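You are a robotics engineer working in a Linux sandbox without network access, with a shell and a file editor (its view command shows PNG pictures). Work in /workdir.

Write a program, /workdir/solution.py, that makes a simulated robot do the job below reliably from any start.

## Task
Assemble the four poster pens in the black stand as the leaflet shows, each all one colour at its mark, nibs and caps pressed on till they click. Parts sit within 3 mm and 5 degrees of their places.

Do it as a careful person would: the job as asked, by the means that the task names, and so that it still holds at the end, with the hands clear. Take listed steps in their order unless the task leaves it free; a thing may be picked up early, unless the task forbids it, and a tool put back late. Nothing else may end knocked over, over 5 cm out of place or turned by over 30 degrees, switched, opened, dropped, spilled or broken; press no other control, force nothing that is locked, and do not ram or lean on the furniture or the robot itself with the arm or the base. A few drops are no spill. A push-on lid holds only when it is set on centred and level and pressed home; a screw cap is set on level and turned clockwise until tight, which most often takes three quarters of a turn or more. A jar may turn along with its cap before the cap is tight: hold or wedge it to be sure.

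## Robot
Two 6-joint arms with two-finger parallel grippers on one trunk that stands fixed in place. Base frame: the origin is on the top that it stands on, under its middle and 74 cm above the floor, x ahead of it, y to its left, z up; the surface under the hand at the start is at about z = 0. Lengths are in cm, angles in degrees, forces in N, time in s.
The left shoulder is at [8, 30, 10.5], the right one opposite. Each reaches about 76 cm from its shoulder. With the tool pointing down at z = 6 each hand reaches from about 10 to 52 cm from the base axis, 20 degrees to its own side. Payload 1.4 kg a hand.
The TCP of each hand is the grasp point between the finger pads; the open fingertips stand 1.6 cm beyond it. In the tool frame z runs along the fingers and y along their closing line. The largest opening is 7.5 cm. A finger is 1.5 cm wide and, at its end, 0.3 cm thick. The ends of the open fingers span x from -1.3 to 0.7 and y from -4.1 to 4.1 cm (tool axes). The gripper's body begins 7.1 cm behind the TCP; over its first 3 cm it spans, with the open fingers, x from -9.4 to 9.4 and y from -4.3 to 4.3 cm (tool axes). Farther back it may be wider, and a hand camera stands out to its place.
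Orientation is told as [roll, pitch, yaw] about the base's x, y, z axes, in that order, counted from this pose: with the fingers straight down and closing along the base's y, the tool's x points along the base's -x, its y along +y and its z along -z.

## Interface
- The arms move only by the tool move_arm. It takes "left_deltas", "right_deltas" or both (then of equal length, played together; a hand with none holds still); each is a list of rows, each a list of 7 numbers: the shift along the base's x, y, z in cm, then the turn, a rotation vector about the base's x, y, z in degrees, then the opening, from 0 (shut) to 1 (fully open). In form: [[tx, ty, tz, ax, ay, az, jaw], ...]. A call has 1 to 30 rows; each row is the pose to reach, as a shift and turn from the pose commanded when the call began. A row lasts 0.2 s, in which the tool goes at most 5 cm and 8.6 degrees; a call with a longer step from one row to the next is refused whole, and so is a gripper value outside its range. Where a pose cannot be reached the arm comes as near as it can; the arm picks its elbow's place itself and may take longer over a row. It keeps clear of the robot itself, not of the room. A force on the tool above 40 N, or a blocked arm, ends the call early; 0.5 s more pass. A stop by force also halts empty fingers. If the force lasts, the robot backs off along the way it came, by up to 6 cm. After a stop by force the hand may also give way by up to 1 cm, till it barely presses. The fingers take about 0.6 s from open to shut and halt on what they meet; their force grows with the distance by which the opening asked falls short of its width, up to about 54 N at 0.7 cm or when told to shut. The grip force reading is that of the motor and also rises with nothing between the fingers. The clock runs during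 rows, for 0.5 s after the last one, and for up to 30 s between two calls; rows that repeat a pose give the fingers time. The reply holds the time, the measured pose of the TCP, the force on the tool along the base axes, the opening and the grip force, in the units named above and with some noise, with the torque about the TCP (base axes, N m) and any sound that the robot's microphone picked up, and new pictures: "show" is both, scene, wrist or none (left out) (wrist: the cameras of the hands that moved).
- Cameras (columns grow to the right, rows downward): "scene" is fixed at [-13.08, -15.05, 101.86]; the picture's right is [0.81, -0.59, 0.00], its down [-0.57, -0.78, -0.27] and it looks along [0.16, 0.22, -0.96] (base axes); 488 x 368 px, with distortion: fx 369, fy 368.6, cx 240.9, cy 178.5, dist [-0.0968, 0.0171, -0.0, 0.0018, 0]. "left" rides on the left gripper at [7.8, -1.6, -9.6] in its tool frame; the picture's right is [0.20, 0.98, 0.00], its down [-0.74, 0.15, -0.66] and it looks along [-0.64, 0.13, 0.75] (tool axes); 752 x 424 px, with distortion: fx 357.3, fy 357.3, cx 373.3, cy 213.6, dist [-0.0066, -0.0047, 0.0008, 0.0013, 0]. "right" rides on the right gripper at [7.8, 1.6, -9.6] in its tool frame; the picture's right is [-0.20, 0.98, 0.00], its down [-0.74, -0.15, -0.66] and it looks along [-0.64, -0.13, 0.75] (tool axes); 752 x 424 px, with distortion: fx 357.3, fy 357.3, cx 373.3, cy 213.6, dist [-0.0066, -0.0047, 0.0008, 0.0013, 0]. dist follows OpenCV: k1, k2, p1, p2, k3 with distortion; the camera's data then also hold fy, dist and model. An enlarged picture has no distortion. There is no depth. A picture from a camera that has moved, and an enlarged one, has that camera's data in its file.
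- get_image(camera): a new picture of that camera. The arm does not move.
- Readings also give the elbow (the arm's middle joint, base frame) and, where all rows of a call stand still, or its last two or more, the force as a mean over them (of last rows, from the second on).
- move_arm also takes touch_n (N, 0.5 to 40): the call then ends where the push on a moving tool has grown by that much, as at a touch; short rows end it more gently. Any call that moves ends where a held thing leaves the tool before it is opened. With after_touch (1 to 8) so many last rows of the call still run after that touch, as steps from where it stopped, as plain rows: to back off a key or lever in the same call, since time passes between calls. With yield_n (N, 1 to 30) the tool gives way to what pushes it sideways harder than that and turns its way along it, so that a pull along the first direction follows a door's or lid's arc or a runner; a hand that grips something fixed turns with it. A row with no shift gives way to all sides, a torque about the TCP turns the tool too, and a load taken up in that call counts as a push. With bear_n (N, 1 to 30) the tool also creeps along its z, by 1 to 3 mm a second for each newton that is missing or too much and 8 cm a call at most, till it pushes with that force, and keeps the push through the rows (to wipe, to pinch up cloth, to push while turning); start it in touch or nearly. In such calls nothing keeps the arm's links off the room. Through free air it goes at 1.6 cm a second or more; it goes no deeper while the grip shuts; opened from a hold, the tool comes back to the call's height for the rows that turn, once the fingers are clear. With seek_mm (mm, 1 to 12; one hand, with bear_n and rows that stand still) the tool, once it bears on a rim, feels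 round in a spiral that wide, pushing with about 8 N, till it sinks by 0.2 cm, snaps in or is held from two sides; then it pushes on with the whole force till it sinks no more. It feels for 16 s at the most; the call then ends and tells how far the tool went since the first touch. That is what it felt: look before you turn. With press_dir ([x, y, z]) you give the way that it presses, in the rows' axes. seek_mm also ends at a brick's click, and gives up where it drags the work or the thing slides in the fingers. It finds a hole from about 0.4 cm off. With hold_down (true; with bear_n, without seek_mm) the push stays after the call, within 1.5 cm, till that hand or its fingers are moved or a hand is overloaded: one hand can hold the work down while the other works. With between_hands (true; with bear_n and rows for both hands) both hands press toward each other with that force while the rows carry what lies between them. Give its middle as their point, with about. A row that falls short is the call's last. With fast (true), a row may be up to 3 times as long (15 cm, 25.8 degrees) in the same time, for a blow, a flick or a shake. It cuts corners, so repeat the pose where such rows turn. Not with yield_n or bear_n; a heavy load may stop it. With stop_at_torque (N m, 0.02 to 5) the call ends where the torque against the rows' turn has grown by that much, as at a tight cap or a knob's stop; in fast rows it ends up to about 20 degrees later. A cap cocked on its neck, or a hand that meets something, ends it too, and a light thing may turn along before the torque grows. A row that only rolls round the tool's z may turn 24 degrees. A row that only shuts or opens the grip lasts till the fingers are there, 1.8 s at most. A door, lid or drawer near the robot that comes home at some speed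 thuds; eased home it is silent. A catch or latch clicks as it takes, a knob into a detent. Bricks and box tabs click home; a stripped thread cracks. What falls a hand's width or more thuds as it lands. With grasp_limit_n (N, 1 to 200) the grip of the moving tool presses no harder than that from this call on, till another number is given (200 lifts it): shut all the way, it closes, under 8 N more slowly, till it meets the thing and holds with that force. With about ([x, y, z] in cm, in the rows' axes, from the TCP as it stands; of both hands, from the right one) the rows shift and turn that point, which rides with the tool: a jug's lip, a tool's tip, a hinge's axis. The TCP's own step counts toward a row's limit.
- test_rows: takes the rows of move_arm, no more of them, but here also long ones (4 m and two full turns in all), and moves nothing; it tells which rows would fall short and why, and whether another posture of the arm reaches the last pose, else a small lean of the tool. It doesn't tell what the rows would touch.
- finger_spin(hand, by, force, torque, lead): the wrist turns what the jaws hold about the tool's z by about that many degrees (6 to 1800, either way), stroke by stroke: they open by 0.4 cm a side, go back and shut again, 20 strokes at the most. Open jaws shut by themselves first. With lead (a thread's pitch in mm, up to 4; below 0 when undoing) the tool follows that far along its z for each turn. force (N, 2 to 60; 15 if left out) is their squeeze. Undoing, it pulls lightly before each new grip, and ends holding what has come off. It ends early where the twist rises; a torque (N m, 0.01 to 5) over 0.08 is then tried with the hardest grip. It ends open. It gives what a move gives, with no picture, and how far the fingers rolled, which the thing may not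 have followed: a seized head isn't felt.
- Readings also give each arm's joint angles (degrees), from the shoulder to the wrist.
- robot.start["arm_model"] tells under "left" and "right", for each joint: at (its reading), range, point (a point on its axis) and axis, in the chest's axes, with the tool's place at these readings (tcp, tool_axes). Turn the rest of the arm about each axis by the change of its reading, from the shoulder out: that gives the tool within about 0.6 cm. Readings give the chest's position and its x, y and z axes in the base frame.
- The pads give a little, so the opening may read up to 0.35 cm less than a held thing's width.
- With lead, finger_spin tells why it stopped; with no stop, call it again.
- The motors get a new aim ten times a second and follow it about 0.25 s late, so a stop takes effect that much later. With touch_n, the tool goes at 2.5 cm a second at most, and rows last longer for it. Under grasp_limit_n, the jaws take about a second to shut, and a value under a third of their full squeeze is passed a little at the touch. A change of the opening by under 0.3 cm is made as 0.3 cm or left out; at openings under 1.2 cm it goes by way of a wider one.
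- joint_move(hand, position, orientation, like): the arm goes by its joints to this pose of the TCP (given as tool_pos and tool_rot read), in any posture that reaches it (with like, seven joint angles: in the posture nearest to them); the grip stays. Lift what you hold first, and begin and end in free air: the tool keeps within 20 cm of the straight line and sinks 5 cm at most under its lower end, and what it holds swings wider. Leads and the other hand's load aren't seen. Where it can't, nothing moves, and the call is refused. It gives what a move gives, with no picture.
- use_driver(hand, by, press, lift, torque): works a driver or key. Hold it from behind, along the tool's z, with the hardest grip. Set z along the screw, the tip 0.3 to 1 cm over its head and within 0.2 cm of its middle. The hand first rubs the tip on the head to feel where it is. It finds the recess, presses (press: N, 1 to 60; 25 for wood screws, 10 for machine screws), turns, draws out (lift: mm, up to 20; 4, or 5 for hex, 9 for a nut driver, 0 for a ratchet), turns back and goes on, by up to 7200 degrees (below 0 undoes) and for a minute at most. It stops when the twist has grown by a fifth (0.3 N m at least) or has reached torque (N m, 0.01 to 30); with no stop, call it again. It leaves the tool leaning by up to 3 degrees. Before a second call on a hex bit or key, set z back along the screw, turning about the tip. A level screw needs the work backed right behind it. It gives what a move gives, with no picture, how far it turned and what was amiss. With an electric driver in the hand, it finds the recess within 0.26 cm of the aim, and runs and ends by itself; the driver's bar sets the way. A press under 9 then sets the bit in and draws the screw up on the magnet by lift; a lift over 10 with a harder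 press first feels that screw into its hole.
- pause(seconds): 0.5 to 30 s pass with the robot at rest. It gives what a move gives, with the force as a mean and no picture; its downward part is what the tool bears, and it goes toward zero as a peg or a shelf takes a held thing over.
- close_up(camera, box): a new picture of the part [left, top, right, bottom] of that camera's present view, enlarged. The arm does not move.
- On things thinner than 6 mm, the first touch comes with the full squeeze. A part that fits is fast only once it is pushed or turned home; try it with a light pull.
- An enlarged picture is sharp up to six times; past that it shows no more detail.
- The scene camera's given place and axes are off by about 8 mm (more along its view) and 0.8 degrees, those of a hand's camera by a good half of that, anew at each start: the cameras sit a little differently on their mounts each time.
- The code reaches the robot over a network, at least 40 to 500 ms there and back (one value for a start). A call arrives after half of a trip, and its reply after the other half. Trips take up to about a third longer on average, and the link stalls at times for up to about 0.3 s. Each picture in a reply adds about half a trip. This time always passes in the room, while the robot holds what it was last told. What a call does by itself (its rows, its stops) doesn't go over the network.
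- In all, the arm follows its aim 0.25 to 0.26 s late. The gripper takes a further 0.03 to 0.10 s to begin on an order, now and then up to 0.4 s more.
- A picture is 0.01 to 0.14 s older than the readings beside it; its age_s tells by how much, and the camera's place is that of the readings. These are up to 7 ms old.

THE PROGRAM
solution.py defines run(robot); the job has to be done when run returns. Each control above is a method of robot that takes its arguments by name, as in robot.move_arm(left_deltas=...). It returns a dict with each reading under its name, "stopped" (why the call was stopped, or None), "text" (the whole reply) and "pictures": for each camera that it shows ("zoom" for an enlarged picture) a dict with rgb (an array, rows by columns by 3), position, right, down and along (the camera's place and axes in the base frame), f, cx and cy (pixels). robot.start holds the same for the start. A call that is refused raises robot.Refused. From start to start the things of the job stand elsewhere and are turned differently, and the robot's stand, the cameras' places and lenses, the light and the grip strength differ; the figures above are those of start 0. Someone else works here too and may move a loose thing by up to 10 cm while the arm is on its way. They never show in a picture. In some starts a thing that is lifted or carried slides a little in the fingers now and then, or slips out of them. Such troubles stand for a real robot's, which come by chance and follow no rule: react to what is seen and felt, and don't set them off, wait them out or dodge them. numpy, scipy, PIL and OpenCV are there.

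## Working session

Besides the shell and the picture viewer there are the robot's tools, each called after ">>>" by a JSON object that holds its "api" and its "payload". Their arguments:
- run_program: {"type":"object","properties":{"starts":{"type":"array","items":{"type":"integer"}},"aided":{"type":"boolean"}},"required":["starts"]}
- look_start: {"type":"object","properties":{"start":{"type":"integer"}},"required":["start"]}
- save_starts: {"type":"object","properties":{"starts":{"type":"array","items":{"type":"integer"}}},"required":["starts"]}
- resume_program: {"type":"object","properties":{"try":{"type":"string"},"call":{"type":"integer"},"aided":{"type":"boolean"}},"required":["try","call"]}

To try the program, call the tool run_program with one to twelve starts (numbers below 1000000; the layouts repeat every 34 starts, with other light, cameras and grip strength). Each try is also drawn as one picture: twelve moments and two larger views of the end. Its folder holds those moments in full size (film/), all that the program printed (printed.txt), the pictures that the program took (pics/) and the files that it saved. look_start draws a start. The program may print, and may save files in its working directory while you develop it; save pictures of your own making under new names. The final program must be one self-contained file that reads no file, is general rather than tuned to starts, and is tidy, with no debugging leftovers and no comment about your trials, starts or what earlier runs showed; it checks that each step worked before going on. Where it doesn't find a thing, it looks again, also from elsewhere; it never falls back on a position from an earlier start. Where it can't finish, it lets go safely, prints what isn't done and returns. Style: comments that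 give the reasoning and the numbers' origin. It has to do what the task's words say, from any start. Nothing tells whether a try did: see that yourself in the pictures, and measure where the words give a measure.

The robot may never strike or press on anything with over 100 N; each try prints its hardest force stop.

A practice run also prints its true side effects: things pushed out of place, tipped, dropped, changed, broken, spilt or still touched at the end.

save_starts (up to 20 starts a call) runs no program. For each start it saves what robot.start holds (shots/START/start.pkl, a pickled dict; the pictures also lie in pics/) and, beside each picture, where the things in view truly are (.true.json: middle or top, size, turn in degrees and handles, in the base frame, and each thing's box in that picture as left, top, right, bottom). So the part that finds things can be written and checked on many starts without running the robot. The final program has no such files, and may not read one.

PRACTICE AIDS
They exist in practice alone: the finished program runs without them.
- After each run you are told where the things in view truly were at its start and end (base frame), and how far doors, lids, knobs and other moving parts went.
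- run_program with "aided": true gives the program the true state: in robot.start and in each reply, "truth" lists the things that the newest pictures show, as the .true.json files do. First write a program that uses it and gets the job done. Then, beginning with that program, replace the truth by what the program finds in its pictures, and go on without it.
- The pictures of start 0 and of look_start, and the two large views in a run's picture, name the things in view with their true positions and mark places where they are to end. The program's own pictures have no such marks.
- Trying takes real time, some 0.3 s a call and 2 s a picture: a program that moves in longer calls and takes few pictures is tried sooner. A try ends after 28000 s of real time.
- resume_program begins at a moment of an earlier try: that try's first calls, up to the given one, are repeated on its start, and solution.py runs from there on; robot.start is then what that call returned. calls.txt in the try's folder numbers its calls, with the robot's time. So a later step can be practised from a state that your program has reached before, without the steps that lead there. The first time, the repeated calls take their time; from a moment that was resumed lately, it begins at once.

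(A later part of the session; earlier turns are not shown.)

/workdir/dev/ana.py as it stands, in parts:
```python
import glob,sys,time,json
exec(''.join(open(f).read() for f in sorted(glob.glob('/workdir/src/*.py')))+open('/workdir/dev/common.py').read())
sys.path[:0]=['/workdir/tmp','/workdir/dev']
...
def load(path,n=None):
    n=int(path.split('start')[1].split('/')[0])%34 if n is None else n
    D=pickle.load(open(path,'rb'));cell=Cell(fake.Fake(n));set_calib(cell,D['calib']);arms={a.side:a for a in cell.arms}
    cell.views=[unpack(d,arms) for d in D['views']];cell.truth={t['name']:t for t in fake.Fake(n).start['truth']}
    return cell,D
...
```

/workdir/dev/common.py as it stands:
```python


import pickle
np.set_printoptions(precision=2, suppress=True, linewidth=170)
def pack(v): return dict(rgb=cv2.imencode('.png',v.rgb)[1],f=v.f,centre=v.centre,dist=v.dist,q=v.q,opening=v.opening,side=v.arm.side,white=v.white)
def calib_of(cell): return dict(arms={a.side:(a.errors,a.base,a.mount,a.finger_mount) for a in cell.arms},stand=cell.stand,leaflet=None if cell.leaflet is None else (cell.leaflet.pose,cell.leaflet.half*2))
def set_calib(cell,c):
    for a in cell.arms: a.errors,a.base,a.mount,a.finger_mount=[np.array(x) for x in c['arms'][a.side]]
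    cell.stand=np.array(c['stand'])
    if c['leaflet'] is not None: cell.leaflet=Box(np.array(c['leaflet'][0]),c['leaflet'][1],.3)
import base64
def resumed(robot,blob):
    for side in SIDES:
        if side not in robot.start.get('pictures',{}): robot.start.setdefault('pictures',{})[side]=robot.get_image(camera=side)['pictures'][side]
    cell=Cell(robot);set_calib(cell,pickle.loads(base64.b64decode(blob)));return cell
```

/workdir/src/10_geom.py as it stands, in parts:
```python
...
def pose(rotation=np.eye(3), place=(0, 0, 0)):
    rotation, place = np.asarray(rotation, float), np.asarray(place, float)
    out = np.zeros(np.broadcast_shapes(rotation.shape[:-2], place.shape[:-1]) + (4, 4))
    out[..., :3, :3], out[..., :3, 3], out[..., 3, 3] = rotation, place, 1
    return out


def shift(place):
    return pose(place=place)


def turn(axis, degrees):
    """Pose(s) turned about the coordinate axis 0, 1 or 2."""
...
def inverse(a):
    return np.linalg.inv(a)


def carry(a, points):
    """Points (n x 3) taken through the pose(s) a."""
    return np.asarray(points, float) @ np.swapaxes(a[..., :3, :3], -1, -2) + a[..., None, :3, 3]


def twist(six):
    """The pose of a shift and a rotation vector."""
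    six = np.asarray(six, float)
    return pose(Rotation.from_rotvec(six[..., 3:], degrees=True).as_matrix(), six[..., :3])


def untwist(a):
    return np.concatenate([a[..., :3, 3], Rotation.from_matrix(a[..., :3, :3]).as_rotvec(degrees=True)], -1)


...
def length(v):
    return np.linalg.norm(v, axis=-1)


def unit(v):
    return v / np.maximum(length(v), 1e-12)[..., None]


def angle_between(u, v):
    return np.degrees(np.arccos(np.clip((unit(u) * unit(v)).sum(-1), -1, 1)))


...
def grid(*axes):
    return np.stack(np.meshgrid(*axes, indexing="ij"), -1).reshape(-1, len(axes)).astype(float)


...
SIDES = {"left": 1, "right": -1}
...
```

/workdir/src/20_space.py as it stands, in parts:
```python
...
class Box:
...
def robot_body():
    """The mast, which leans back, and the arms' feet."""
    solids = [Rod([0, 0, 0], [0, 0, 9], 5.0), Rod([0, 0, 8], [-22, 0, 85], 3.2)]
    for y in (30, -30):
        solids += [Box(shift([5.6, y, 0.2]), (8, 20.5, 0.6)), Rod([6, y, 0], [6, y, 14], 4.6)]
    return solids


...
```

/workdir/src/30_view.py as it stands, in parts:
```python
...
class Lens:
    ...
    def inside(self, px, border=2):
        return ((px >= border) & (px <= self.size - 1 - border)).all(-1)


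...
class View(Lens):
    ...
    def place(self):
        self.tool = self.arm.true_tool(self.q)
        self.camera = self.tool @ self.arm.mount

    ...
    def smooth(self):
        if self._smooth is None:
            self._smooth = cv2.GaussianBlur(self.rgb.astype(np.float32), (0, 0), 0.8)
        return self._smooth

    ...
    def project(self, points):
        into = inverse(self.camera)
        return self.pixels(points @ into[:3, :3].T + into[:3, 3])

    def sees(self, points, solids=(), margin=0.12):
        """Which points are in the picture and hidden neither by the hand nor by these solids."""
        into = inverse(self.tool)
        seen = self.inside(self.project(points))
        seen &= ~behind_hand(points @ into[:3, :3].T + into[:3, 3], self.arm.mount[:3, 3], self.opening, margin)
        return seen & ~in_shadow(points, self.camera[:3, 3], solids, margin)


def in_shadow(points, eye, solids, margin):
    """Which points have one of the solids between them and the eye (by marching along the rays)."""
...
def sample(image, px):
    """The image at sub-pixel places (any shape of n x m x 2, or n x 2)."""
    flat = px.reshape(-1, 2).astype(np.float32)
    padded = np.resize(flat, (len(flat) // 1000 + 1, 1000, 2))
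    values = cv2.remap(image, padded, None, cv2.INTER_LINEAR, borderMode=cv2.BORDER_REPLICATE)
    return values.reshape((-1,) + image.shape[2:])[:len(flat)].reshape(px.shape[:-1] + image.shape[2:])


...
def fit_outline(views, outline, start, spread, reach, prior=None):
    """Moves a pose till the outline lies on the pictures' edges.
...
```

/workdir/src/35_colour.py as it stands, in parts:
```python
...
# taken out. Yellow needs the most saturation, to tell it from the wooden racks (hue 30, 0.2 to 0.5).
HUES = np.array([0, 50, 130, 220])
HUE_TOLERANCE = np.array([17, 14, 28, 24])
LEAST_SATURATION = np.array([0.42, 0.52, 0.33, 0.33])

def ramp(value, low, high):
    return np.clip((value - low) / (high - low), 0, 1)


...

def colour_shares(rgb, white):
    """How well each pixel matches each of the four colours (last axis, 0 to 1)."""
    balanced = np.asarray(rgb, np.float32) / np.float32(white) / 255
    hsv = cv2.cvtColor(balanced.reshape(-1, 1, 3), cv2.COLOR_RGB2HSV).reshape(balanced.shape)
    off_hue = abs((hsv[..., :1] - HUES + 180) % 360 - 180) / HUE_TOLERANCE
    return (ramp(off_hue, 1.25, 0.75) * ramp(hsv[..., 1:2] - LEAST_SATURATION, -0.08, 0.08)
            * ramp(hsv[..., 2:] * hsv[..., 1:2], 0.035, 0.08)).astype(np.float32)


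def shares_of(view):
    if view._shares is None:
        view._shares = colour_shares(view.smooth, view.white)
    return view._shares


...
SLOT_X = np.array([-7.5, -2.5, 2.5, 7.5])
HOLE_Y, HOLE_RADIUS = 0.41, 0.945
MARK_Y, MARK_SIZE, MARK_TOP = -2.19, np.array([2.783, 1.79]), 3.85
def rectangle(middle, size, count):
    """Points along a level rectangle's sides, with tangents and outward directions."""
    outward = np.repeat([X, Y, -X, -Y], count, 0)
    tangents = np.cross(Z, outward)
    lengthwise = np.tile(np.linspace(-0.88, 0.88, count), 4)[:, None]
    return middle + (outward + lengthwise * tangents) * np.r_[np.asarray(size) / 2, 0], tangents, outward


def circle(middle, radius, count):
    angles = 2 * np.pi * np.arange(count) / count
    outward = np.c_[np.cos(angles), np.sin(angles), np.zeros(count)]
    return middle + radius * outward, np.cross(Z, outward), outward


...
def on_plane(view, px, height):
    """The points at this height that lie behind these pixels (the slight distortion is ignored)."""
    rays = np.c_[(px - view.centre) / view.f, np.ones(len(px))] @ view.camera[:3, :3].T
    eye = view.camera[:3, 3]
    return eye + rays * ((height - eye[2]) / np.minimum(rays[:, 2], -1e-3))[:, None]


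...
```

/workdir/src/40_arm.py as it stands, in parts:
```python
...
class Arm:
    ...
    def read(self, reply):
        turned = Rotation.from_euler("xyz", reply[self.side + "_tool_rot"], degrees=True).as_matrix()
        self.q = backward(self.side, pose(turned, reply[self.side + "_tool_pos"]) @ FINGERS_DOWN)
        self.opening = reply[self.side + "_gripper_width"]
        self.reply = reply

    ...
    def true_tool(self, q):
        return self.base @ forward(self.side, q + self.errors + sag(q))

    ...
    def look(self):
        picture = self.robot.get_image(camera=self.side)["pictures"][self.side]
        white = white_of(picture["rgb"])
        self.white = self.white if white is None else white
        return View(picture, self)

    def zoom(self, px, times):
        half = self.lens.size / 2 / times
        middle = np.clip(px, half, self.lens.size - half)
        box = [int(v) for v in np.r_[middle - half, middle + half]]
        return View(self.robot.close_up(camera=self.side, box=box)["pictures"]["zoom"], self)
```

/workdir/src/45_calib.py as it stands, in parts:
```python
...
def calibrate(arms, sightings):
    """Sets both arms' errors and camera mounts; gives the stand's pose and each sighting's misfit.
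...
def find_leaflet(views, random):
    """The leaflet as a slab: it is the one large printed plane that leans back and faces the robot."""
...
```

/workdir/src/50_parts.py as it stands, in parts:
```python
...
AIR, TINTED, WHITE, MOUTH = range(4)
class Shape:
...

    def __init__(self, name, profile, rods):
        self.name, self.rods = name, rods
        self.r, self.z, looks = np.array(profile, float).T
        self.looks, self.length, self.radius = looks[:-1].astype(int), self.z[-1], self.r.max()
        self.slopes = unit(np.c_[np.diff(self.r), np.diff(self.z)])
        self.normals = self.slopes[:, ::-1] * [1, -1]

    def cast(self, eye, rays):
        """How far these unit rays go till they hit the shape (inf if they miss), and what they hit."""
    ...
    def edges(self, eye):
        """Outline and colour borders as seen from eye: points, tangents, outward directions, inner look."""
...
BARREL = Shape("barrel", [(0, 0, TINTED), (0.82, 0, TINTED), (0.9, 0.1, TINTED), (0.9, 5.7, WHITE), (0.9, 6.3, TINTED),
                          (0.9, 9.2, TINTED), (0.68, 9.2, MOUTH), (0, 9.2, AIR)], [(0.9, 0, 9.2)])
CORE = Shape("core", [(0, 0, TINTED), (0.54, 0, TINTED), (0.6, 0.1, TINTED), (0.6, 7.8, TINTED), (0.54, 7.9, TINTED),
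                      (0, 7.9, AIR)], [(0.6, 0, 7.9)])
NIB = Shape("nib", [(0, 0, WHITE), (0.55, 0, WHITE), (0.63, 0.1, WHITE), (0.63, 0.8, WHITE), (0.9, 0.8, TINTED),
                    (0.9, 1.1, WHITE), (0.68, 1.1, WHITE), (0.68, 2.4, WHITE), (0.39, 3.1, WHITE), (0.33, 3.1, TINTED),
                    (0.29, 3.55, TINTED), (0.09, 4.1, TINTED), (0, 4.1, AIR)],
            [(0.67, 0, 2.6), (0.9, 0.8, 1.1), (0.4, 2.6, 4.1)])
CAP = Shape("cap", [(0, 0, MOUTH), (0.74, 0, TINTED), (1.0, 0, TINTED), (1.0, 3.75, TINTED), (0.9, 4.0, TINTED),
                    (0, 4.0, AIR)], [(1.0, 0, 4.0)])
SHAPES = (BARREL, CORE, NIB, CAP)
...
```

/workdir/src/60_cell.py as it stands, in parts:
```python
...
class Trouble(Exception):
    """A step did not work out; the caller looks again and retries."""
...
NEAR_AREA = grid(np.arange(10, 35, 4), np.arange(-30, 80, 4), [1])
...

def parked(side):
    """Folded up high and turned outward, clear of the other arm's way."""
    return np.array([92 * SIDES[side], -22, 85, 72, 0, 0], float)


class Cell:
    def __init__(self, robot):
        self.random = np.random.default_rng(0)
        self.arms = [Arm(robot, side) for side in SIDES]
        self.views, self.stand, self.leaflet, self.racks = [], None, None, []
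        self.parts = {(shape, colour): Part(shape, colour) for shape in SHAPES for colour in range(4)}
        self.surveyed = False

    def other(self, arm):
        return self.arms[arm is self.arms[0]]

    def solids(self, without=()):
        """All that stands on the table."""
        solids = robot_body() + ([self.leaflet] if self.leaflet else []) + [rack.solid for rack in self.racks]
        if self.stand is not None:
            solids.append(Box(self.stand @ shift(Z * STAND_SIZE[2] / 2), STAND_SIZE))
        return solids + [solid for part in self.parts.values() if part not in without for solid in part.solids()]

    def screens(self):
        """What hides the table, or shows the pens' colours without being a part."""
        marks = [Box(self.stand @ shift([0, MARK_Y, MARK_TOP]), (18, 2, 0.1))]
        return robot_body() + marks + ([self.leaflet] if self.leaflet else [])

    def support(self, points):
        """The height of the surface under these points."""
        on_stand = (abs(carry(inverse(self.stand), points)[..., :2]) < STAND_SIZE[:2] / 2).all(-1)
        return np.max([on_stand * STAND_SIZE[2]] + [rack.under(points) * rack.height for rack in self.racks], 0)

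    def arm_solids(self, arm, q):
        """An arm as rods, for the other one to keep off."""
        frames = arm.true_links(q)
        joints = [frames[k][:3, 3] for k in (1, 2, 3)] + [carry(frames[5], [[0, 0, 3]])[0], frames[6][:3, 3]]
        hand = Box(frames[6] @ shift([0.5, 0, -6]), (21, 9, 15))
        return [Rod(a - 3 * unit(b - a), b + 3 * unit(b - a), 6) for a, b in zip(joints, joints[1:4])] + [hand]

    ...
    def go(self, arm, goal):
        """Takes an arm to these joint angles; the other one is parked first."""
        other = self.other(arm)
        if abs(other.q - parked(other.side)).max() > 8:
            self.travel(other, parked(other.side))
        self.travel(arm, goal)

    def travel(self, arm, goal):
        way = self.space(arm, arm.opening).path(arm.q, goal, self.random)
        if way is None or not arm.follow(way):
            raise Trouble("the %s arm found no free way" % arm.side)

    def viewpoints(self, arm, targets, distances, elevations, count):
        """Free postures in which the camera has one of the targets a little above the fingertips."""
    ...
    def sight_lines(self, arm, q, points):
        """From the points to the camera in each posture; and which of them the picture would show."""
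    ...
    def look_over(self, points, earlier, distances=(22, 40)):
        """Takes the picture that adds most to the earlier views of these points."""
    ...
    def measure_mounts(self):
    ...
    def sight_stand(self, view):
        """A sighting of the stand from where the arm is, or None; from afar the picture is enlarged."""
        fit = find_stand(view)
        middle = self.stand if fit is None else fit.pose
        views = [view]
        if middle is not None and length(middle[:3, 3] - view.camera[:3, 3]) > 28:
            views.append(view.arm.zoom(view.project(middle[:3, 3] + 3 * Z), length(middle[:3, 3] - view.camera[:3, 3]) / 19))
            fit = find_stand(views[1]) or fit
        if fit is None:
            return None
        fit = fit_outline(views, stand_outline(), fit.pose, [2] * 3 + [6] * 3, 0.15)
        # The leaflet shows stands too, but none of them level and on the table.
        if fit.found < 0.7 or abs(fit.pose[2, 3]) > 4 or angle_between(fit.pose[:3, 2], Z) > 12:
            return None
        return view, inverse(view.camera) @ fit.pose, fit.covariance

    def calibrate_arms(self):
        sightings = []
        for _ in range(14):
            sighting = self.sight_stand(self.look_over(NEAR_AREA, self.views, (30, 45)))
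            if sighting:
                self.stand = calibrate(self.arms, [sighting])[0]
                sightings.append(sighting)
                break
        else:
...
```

```bash
cd /workdir && cat > src/55_find.py <<'E'

# ------------------------------------------------------------------------------------------------
# Finding the racks: each picture votes for where the table's map shows wood
# ------------------------------------------------------------------------------------------------

MAP_STEP, MAP_CORNER, MAP_SIZE = 0.25, np.array([2.0, -40.0, 1.9]), (160, 520)
RACK_SIZE, RACK_HEIGHTS = np.array([19.0, 10.0]), (1.4, 2.4)
PEG_PLACES, PEG_RADIUS, PEG_HEIGHT = grid(SLOT_X, [-2.6, 2.6], [0]), 0.6, 0.8


def wood_share(rgb, white):
    hsv = hsv_of(rgb, white)
    return ramp(abs(hsv[..., 0] - 28), 22, 14) * ramp(hsv[..., 1], 0.13, 0.24) * ramp(hsv[..., 1], 0.7, 0.58)


class Rack:
    def __init__(self, top):
        self.top, self.height = top, min(RACK_HEIGHTS, key=lambda height: abs(height - top[2, 3]))
        self.solid = Box(top @ shift(-Z * self.height / 2), (*RACK_SIZE, self.height))

    def under(self, points):
        return (abs(carry(inverse(self.top), points)[..., :2]) < RACK_SIZE / 2).all(-1)

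    def outline(self, solids=()):
        def outline(view, at):
            points, tangents, outward = rectangle([0, 0, 0], RACK_SIZE, 30)
            # A side that faces the camera shows its foot as well as its top edge.
            facing = ((carry(inverse(at), view.camera[None, :3, 3]) - points) * outward).sum(1) > 5
            points = np.vstack([points, points[facing][::2] - self.height * Z])
            tangents, outward = (np.vstack([part, part[facing][::2]]) for part in (tangents, outward))
            seen = view.sees(carry(at, points), solids)
            crease = np.r_[facing, np.zeros(len(points) - len(facing), bool)][seen, None]

            def suits(inner, outer):
                return wood_share(inner, view.white) * (1 - 0.7 * wood_share(outer, view.white) * ~crease)

            return points[seen], tangents[seen], outward[seen], suits

        return outline


def best_views(views, points, solids, count):
    """The views that show these points largest."""
    worth = [view.sees(points, solids).mean() ** 2 * view.f[0] / length(points[0] - view.camera[:3, 3]) for view in views]
    return [views[k] for k in np.argsort(worth)[::-1][:count] if worth[k] > 0.3 * max(worth)]


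def find_racks(views, screens):
    """The two wooden rectangles, each at the height at which its edges agree best."""
    cells = grid(*map(np.arange, MAP_SIZE), [0]) * MAP_STEP + MAP_CORNER
    wood, total = np.zeros((2, len(cells)))
    for view in views:
        px, lines = view.project(cells), view.camera[:3, 3] - cells
        # Near views from above count most; what the parts cover counts for nothing.
        worth = ramp(length(lines), 70, 25) * ramp(unit(lines)[:, 2], 0.3, 0.8) * view.inside(px)
        worth *= sample(open_pixels(view, screens) * (1 - shares_of(view).max(-1)), px)
        wood, total = wood + worth * sample(wood_share(view.smooth, view.white), px), total + worth
    wood = (wood / (total + 0.1)).reshape(MAP_SIZE)
    places, headings, scores = grid(*[np.arange(-48, 49) * MAP_STEP] * 2, [0]), np.arange(-180, 0, 3), []
    for heading in headings:
        out = (abs(carry(turn(2, -heading), places)[:, :2]) - RACK_SIZE / 2).max(1).reshape(97, 97)
        inner, border = out < 0, (out > 0.3) & (out < 1.5)
        scores.append(cv2.filter2D(wood, -1, inner / inner.sum() - border / border.sum(), borderType=cv2.BORDER_CONSTANT))
    scores, racks = np.array(scores), []
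    while len(racks) < 2 and scores.max() > 0.25:
        k, i, j = np.unravel_index(scores.argmax(), scores.shape)
        scores[:, max(i - 60, 0):i + 60, max(j - 60, 0):j + 60] = 0
        middle = (MAP_CORNER + np.array([i, j, 0]) * MAP_STEP) * [1, 1, 0]
        tries = [Rack(shift(middle + height * Z) @ turn(2, headings[k])) for height in RACK_HEIGHTS]
        near = best_views(views, carry(tries[0].top, grid([-7, 7], [-3, 3], [0])), screens, 6)
        fits = [fit_outline(near, rack.outline(), rack.top, [1, 1, 0.01, 0.01, 0.01, 4], 0.8) for rack in tries]
        racks.append(Rack(max(fits, key=lambda fit: fit.found).pose))
    return racks


# ------------------------------------------------------------------------------------------------
# Finding a part in one enlarged picture: its drawing is slid over each patch of its colour in all
# the attitudes in which it may rest, and the best matches are fitted to the edges.
# ------------------------------------------------------------------------------------------------

def open_pixels(view, screens):
    """1 where the picture shows the table or what is on it, 0 where the hand or a screen is in the way."""
    width, height = view.size // 4
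    floor = on_plane(view, grid(np.arange(height), np.arange(width))[:, ::-1] * 4 + 1.5, 0.3)
    near = length(floor - view.camera[:3, 3]) < 80
    near[near] = view.sees(floor[near], screens, 0.25)
    return cv2.resize(near.reshape(height, width).astype(np.float32), tuple(view.size))


def paint(canvas, to_canvas, view, shape, at, sunk=0.0):
    """Draws the shape's looks, far sections first; its lowest `sunk` cm are in a hole."""
    px = np.int32(8 * to_canvas(view.project(carry(at, np.maximum(shape.rings, [-9, -9, sunk]).reshape(-1, 3)))))
    px = px.reshape(len(shape.z), -1, 2)
    eye = (view.camera[:3, 3] - at[:3, 3]) @ at[:3, 2]
    for k in np.argsort(-abs(shape.z[1:] + shape.z[:-1] - 2 * eye)):
        if shape.z[k + 1] > max(shape.z[k], sunk):
            cv2.fillConvexPoly(canvas, cv2.convexHull(px[k:k + 2].reshape(-1, 2)), int(shape.looks[k]), shift=3)
    return canvas


def unexplained(view, screens, parts):
    """The open pixels, less those that the known parts cover."""
    known = np.zeros(view.size[::-1], np.uint8)
    for part in parts:
        if part.pose is not None and view.inside(view.project(carry(part.pose, part.shape.z[:, None] * Z)), -60).any():
            paint(known, lambda px: px, view, part.shape, part.pose)
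    rim = 1 + 2 * int(0.2 * view.f[0] / view.camera[2, 3])
    return open_pixels(view, screens) * (cv2.dilate(known, np.ones((rim, rim), np.uint8)) == AIR)


def patches(view, colour, unknown):
    """Middles (pixels) and rough areas (square cm) of the unexplained patches of a colour."""
    scale = view.f[0] / length(on_plane(view, view.size[None] / 2, 2)[0] - view.camera[:3, 3])
    own = (shares_of(view)[..., colour] * unknown > 0.5).astype(np.uint8)
    own = cv2.morphologyEx(own, cv2.MORPH_OPEN, np.ones((1 + int(scale / 14),) * 2, np.uint8))
    count, labels = cv2.connectedComponents(cv2.dilate(own, np.ones((1 + int(0.7 * scale),) * 2, np.uint8)))
    groups = [np.argwhere((labels == k) & (own > 0))[:, ::-1] for k in range(1, min(count, 40))]
    groups = sorted((group for group in groups if len(group) > max(8, 0.08 * scale**2)), key=len, reverse=True)
    return [(group.mean(0), len(group) / scale**2) for group in groups[:6]]


def guesses(view, part, px, unknown, support):
    """The poses in which the part's drawing suits the colours round this pixel best."""
    shape, step = part.shape, 0.11 if part.shape is NIB else 0.18
    scale = length(on_plane(view, px[None], 2)[0] - view.camera[:3, 3]) / view.f[0] / step
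    half, slide = int((shape.length / 2 + 1.4) * 1.3 / step), int(2.6 / step)
    warp = np.c_[scale * np.eye(2), half + slide - scale * px]
    pale = ramp(hsv_of(view.smooth, view.white)[..., 1], 0.3, 0.2) * ramp(view.smooth.max(-1) / np.median(view.smooth), 0.6, 1.1)
    own, pale, known = (cv2.warpAffine(cv2.blur(np.float32(image * unknown), (1 + int(1 / scale),) * 2), warp,
                                       (2 * (half + slide) + 1,) * 2) for image in (shares_of(view)[..., part.colour], pale, 1))
    options = []
    for tilt, heading in [(0, 0), (180, 0)] + list(itertools.product(shape.lying, range(0, 360, 15))):
        attitude = turn(2, heading) @ turn(1, tilt) @ shift(-Z * shape.length / 2)
        rise = -carry(attitude, shape.rings.reshape(-1, 3))[:, 2].min()
        ground = support(on_plane(view, px[None], rise + 0.7))[0] if tilt in (0, 180, shape.lying[0]) else 0
        sunk = min(shape.sunk, ground) if tilt == 0 else 0
        at = shift(on_plane(view, px[None], ground + rise - sunk)[0]) @ attitude
        looks = paint(np.zeros((2 * half + 1,) * 2, np.uint8), lambda p: (p - px) * scale + half, view, shape, at, sunk)
        tinted, white, near = np.float32(looks == TINTED), np.float32(looks == WHITE), cv2.dilate(looks, np.ones((7, 7)))

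        def overlap(image, drawing):
            return cv2.matchTemplate(image, np.float32(drawing), cv2.TM_CCORR)

        score = 2 * overlap(own, tinted) / (np.maximum(overlap(known, tinted), 0.7 * tinted.sum()) + overlap(own, near > 0) + 1)
        if shape is NIB:
            score *= 0.4 + 0.6 * overlap(pale, white) / (white.sum() + 1)
        moved = (np.array(np.unravel_index(score.argmax(), score.shape)[::-1]) - slide) / scale
        options.append((score.max() + 0.04 * (tilt in (0, shape.lying[0])),
                        shift(on_plane(view, (px + moved)[None], ground + rise - sunk)[0]) @ attitude))
    chosen = []
    for score, at in sorted(options, key=lambda option: -option[0]):
        if score > (0.3 if shape is NIB else 0.65) and all(angle_between(at[:3, 2], other[:3, 2]) > 28 for other in chosen):
            chosen.append(at)
    return chosen[:4]


def likeness(view, part, at, solids):
    """How well the part's colour fills its outline at this pose, and no more than that (0 to 1)."""
    shape, eye = part.shape, carry(inverse(at), view.camera[None, :3, 3])[0]
    sight = unit(shape.length / 2 * Z - eye)
    across = unit(np.cross(sight, Z))
    lengthwise = np.cross(across, sight)
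    half = shape.length / 2 * lengthwise[2] + shape.radius * abs(sight[2]) + 0.7
    probes = grid(np.linspace(-half, half, 56), np.linspace(-1, 1, 22) * (shape.radius + 0.4))
    rays = unit(shape.length / 2 * Z + probes @ [lengthwise, across] - eye)
    far, looks = shape.cast(eye, rays)
    # Rays that miss the part are followed to where they pass its axis.
    passing = eye[2] - rays[:, 2] * (rays[:, :2] @ eye[:2]) / np.maximum(1 - rays[:, 2] ** 2, 1e-6)
    beside = ((np.clip(passing, 0, shape.length)[:, None] * Z - eye) * rays).sum(1)
    points = carry(at, eye + rays * np.where(looks == AIR, beside, far)[:, None])
    seen = view.sees(points, solids, 0.06) & (looks != MOUTH)
    own = sample(shares_of(view), view.project(points))[:, part.colour] * seen
    return 2 * own @ (looks == TINTED) / ((seen & (looks == TINTED)).sum() + own.sum() + 3)


def fit_part(view, part, guess, solids, reach=0.4):
    """Fits a resting part to one picture; the fit's merit tells how surely it is there."""
    shape, lean = part.shape, 1.5 if abs(guess[2, 2]) > 0.99 else 12
    fit = fit_outline([view], part.outline(solids), guess, [0.6] * 3 + [lean, lean, 0.01], reach)
    shown = fit.count / len(shape.edges(carry(inverse(fit.pose), view.camera[None, :3, 3])[0])[0])
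    fit.merit = fit.found * likeness(view, part, fit.pose, solids) * ramp(shown, 0.2, 0.5)
    return fit


def find_part(view, part, unknown, solids, support):
    """The best fit of a part anywhere in a picture, or None."""
    fits = []
    for px, area in patches(view, part.colour, unknown):
        if (area < 2.2) if part.shape is NIB else (area > 1.2):
            fits += [fit_part(view, part, guess, solids) for guess in guesses(view, part, px, unknown, support)]
    return max(fits, key=lambda fit: fit.merit, default=None)
E
python3 - <<'E'
s=open('/workdir/src/35_colour.py').read()
s=s.replace('''def colour_shares(rgb, white):
    """How well each pixel matches each of the four colours (last axis, 0 to 1)."""
    balanced = np.asarray(rgb, np.float32) / np.float32(white) / 255
    hsv = cv2.cvtColor(balanced.reshape(-1, 1, 3), cv2.COLOR_RGB2HSV).reshape(balanced.shape)
''','''def hsv_of(rgb, white):
    balanced = np.asarray(rgb, np.float32) / np.float32(white) / 255
    return cv2.cvtColor(balanced.reshape(1, -1, 3), cv2.COLOR_RGB2HSV).reshape(balanced.shape)


def colour_shares(rgb, white):
    """How well each pixel matches each of the four colours (last axis, 0 to 1)."""
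    hsv = hsv_of(rgb, white)
''').replace("HUES = np.array([0, 50, 130, 220])\nHUE_TOLERANCE = np.array([17, 14, 28, 24])\nLEAST_SATURATION = np.array([0.42, 0.52, 0.33, 0.33])","HUES = np.float32([0, 50, 130, 220])\nHUE_TOLERANCE = np.float32([17, 14, 28, 24])\nLEAST_SATURATION = np.float32([0.42, 0.52, 0.33, 0.33])")
open('/workdir/src/35_colour.py','w').write(s)
s=open('/workdir/src/50_parts.py').read()
s=s.replace('''    def __init__(self, name, profile, rods):
        self.name, self.rods = name, rods
''','''    def __init__(self, name, profile, rods, sunk, lying):
        self.name, self.rods, self.sunk, self.lying = name, rods, sunk, lying
''').replace('''        self.normals = self.slopes[:, ::-1] * [1, -1]
''','''        self.normals = self.slopes[:, ::-1] * [1, -1]
        self.rings = np.array([circle(z * Z, r, 16)[0] for r, z in zip(self.r, self.z)])
''').replace("[(0.9, 0, 9.2)])","[(0.9, 0, 9.2)], 1.8, (90, 75, 105))").replace("[(0.6, 0, 7.9)])","[(0.6, 0, 7.9)], 1.8, (90, 72))").replace("(0.4, 2.6, 4.1)])","(0.4, 2.6, 4.1)], 0.8, (99, 70, 120))").replace("[(1.0, 0, 4.0)])","[(1.0, 0, 4.0)], 0, (90, 60, 120))")
open('/workdir/src/50_parts.py','w').write(s)

s=open('/workdir/src/45_calib.py').read()
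a=s.index('def calibrate');b=s.index('# ----',a)
s=s[:a]+'''def calibrate(arms, marks, sightings):
    """Sets both arms' errors and camera mounts; gives the landmarks' poses and each sighting's misfit.

    marks are the landmarks' rough poses. A sighting is a landmark's number, a view, the landmark's
    pose in that view's camera frame, and that pose's covariance."""
    numbers, views, seen, covariances = zip(*sightings)
    # Play in the gears is not modelled; it adds about 0.5 mm and 0.15 degrees.
    scales = np.linalg.inv(np.linalg.cholesky(np.array(covariances) + np.diag([0.05] * 3 + [0.15] * 3) ** 2))
    joints, foot, mount = [1, 0.6, 0.6, 3, 3, 3], [1, 0.4, 0.3, 0.4, 0.8, 0.01], [0.06] * 3 + [0.3] * 3
    spread = np.array(2 * (joints + foot + mount) + len(marks) * [9, 9, 30])
    q = np.array([view.q for view in views])

    def marks_at(x):
        moves = x[36:].reshape(-1, 3)
        return np.array(marks) @ shift(moves * [1, 1, 0]) @ turn(2, moves[:, 2])

    def misfits(x):
        cameras = np.zeros((len(views), 4, 4))
        for arm, own in zip(arms, x[:36].reshape(2, 3, 6)):
            middle = shift([6, 30 * SIDES[arm.side], 10.5])
            arm.errors, arm.base = own[0], middle @ twist(own[1]) @ inverse(middle)
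            arm.mount = arm.finger_mount @ twist(own[2])
            mine = np.array([view.arm is arm for view in views])
            cameras[mine] = arm.true_tool(q[mine]) @ arm.mount
        return (scales @ untwist(inverse(cameras @ np.array(seen)) @ marks_at(x)[list(numbers)])[..., None])[..., 0]

    x = np.zeros(len(spread))
    for loss in ("soft_l1", "cauchy"):
        x = least_squares(lambda x: np.r_[misfits(x).ravel(), x / spread], x, x_scale=spread,
                          loss=loss, f_scale=3, max_nfev=40).x
    return marks_at(x), length(misfits(x))


def levelled(at, height=0.0):
    return shift([*at[:2, 3], height]) @ turn(2, np.degrees(np.arctan2(at[1, 0], at[0, 0])))


'''+s[b:]
open('/workdir/src/45_calib.py','w').write(s)

s=open('/workdir/src/60_cell.py').read()
s=s.replace("return view, inverse(view.camera) @ fit.pose, fit.covariance","return 0, view, inverse(view.camera) @ fit.pose, fit.covariance")
a=s.index("    def calibrate_arms")
s=s[:a]+'''    def recalibrate(self):
        marks, misfits = calibrate(self.arms, [self.stand] + [rack.top for rack in self.racks], self.sightings)
        self.stand, self.racks = marks[0], [Rack(top) for top in marks[1:]]
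        for view in self.views:
            view.place()
        return misfits

    def calibrate_on_stand(self):
        for _ in range(14):
            sighting = self.sight_stand(self.look_over(NEAR_AREA, self.views, (30, 45)))
            if sighting:
                self.stand, self.sightings = levelled(sighting[1].camera @ sighting[2]), [sighting]
                self.recalibrate()
                break
        else:
            raise Trouble("the stand is nowhere to be seen")
        for arm in (sighting[1].arm, self.other(sighting[1].arm)):
            tried = [view.q for _, view, _, _ in self.sightings if view.arm is arm]
            blocking = robot_body() + self.arm_solids(self.other(arm), parked(self.other(arm).side))
            for _ in range(12):
                if sum(view.arm is arm for _, view, _, _ in self.sightings) >= 5:
                    break
                # Postures as unlike each other as can be tell the most about the joints.
                marks = carry(self.stand, grid(SLOT_X, [MARK_Y, HOLE_Y], [MARK_TOP]))
                far = max(36, length(self.stand[:2, 3] - [6, 30 * SIDES[arm.side]]) - 15)
                q = self.viewpoints(arm, marks[2:6], (19, far), (30, 90), 200)
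                lines, shown = self.sight_lines(arm, q, marks)
                novelty = np.min([length(q - old) for old in tried], 0) if tried else 200 - length(q - arm.q)
                order = np.argsort(-novelty * shown.mean(1) ** 3)[:40]
                tried.append(q[min(order, key=lambda k: in_shadow(marks, marks[0] + lines[k, 0], blocking, 0.5).sum() // 2)])
                self.go(arm, tried[-1])
                self.views.append(arm.look())
                sighting = self.sight_stand(self.views[-1])
                if sighting:
                    self.sightings.append(sighting)
                    self.recalibrate()

    def find_furniture(self):
        """The leaflet and the racks; the racks then extend the calibration to where the parts are."""
        area = NEAR_AREA[abs(NEAR_AREA[:, 1] - self.stand[1, 3]) < 40]
        for count in (4, 3, 3, 3):
            for _ in range(count):
                self.look_over(area, self.views)
            self.leaflet = find_leaflet(self.views, self.random)
            self.racks = find_racks(self.views, self.screens())
            if self.leaflet and len(self.racks) == 2:
                break
        for number, rack in enumerate(self.racks, 1):
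            corners = carry(rack.top, grid([-9, 0, 9], [-4.5, 4.5], [0]))
            for arm in self.arms:
                for view in best_views([view for view in self.views if view.arm is arm], corners, self.screens(), 4):
                    fit = fit_outline([view], rack.outline(), rack.top, [0.6, 0.6, 0.4, 1, 1, 1.5], 0.6)
                    if fit.found > 0.6 and fit.count > 70:
                        self.sightings.append((number, view, inverse(view.camera) @ fit.pose, 2 * fit.covariance))
        print([s[0] for s in self.sightings], self.recalibrate())
        self.leaflet = find_leaflet(self.views, self.random)

    def scan(self, wanted, area, count):
        """Looks for the wanted parts from up to count places, enlarging every unexplained patch of their colours."""
        earlier = []
        while len(earlier) < count and any(part.pose is None for part in wanted):
            view = self.look_over(area, earlier, (20, 32))
            earlier.append(view)
            done = []
            for _ in range(5):
                unknown = unexplained(view, self.screens(), self.parts.values())
                spots = np.array([px for colour in {part.colour for part in wanted if part.pose is None}
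                                  for px, _ in patches(view, colour, unknown)]).reshape(-1, 2)
                places = on_plane(view, spots, 2)
                far = length(places - view.camera[:3, 3])
                new = (far < 45) & (abs(places[:, 0] - 22) < 24) & ~np.any([(abs(spots - middle) < reach).all(1) for middle, reach in done], 0)
                if not new.any():
                    break
                # A window of about 23 x 13 cm round the patch that has most others near it.
                spots, times = spots[new], np.clip(far[new].mean() / 11, 1.6, 4)
                reach = view.size / 2 / times - 3 * view.f[0] / far[new].mean()
                near = (abs(spots - spots[:, None]) < 1.3 * reach).all(-1)
                group = spots[near[near.sum(1).argmax()]]
                done.append(((group.min(0) + group.max(0)) / 2, 1.01 * np.maximum(reach, 0)))
                self.identify(view.arm.zoom(done[-1][0], times), wanted)

    def identify(self, view, wanted):
        self.zooms.append(view)
        for shape in (BARREL, CORE, CAP, NIB):  # the larger parts first, so that they explain their patches
            missing = [part for part in wanted if part.shape is shape and part.pose is None]
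            unknown = unexplained(view, self.screens(), self.parts.values()) if missing else None
            for part in missing:
                fit = find_part(view, part, unknown, self.solids(), self.support)
                if fit:
                    print(len(self.zooms) - 1, part.name, "%.2f %.2f" % (fit.merit, fit.found), carry(fit.pose, [shape.length / 2 * Z])[0], angle_between(fit.pose[:3, 2], Z).round())
                if fit and fit.merit > SURE:
                    part.pose = fit.pose
'''
s=s.replace("        self.surveyed = False\n","        self.surveyed, self.sightings, self.zooms = False, [], []\n").replace("def parked(side):","SURE = 0.62\n\n\ndef parked(side):")
open('/workdir/src/60_cell.py','w').write(s)
s=open('/workdir/dev/common.py').read()
s=s.replace("stand=cell.stand,leaflet","racks=[r.top for r in cell.racks],parts={p.name:p.pose for p in cell.parts.values()},stand=cell.stand,leaflet")
s=s.replace("    cell.stand=np.array(c['stand'])\n","    cell.stand=np.array(c['stand']);cell.racks=[Rack(t) for t in c.get('racks',[])]\n    for p in cell.parts.values(): p.pose=c.get('parts',{}).get(p.name)\n")
open('/workdir/dev/common.py','w').write(s)
E
cat > dev/e4.py <<'E'
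def run(robot):
    import time,io,contextlib
    cell=Cell(robot);t=time.process_time();log=io.StringIO()
    with contextlib.redirect_stdout(log):
        cell.measure_mounts();cell.calibrate_on_stand();cell.find_furniture();t1=time.process_time()-t
        area=NEAR_AREA[abs(NEAR_AREA[:,1]-cell.stand[1,3])<40]
        cell.scan(list(cell.parts.values()),area,7)
    for a in cell.arms: cell.travel(a,parked(a.side))
    open('log.txt','w').write(log.getvalue());print('cpu',t1,time.process_time()-t,len(cell.views),len(cell.zooms),[p.name for p in cell.parts.values() if p.pose is None])
    pickle.dump(dict(calib=calib_of(cell),views=[pack(v) for v in cell.views],zooms=[pack(v) for v in cell.zooms]),open('survey.pkl','wb'))
E
dev/mk.sh dev/e4.py; cat > tmp/t13.py <<'E'
exec(open('dev/ana.py').read())
c,D=load('runs/012_start17/parts.pkl');c2,_=load('runs/010_start17/survey.pkl');t=time.time()
c.racks=find_racks(c2.views,c2.screens());print([untwist(r.top) for r in c.racks],time.time()-t)
for k in (1,3,5,7,8): t=time.time();c.identify(c.views[k],list(c.parts.values()));print(time.time()-t)
E
python3 tmp/t13.py
```

```text
[array([ 20.08, -11.1 ,   1.4 ,  -0.  ,   0.  , -89.78]), array([ 20.  ,  36.1 ,   2.4 ,   0.  ,   0.  , -90.04])] 4.0078654289245605
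0 red barrel 0.73 0.76 [22.4  33.51  5.26] 1.0
0 green barrel 0.63 0.67 [22.4  28.46  5.25] 1.0
0 blue barrel 0.88 0.89 [22.44 38.61  5.19] 1.0
2.574249505996704
0.2220609188079834
2 yellow barrel 0.74 0.78 [22.22 43.61  5.34] 2.0
2 red core 0.98 1.00 [16.69 38.67  4.09] 0.0
2 green core 0.97 1.00 [16.64 43.87  4.12] 0.0
1.500584363937378
3 green nib 0.10 0.25 [24.27 46.78  0.94] 96.0
0.8351414203643799
4 red nib 0.61 0.72 [ 13.2  -19.25   0.99] 99.0
1.5647728443145752
```

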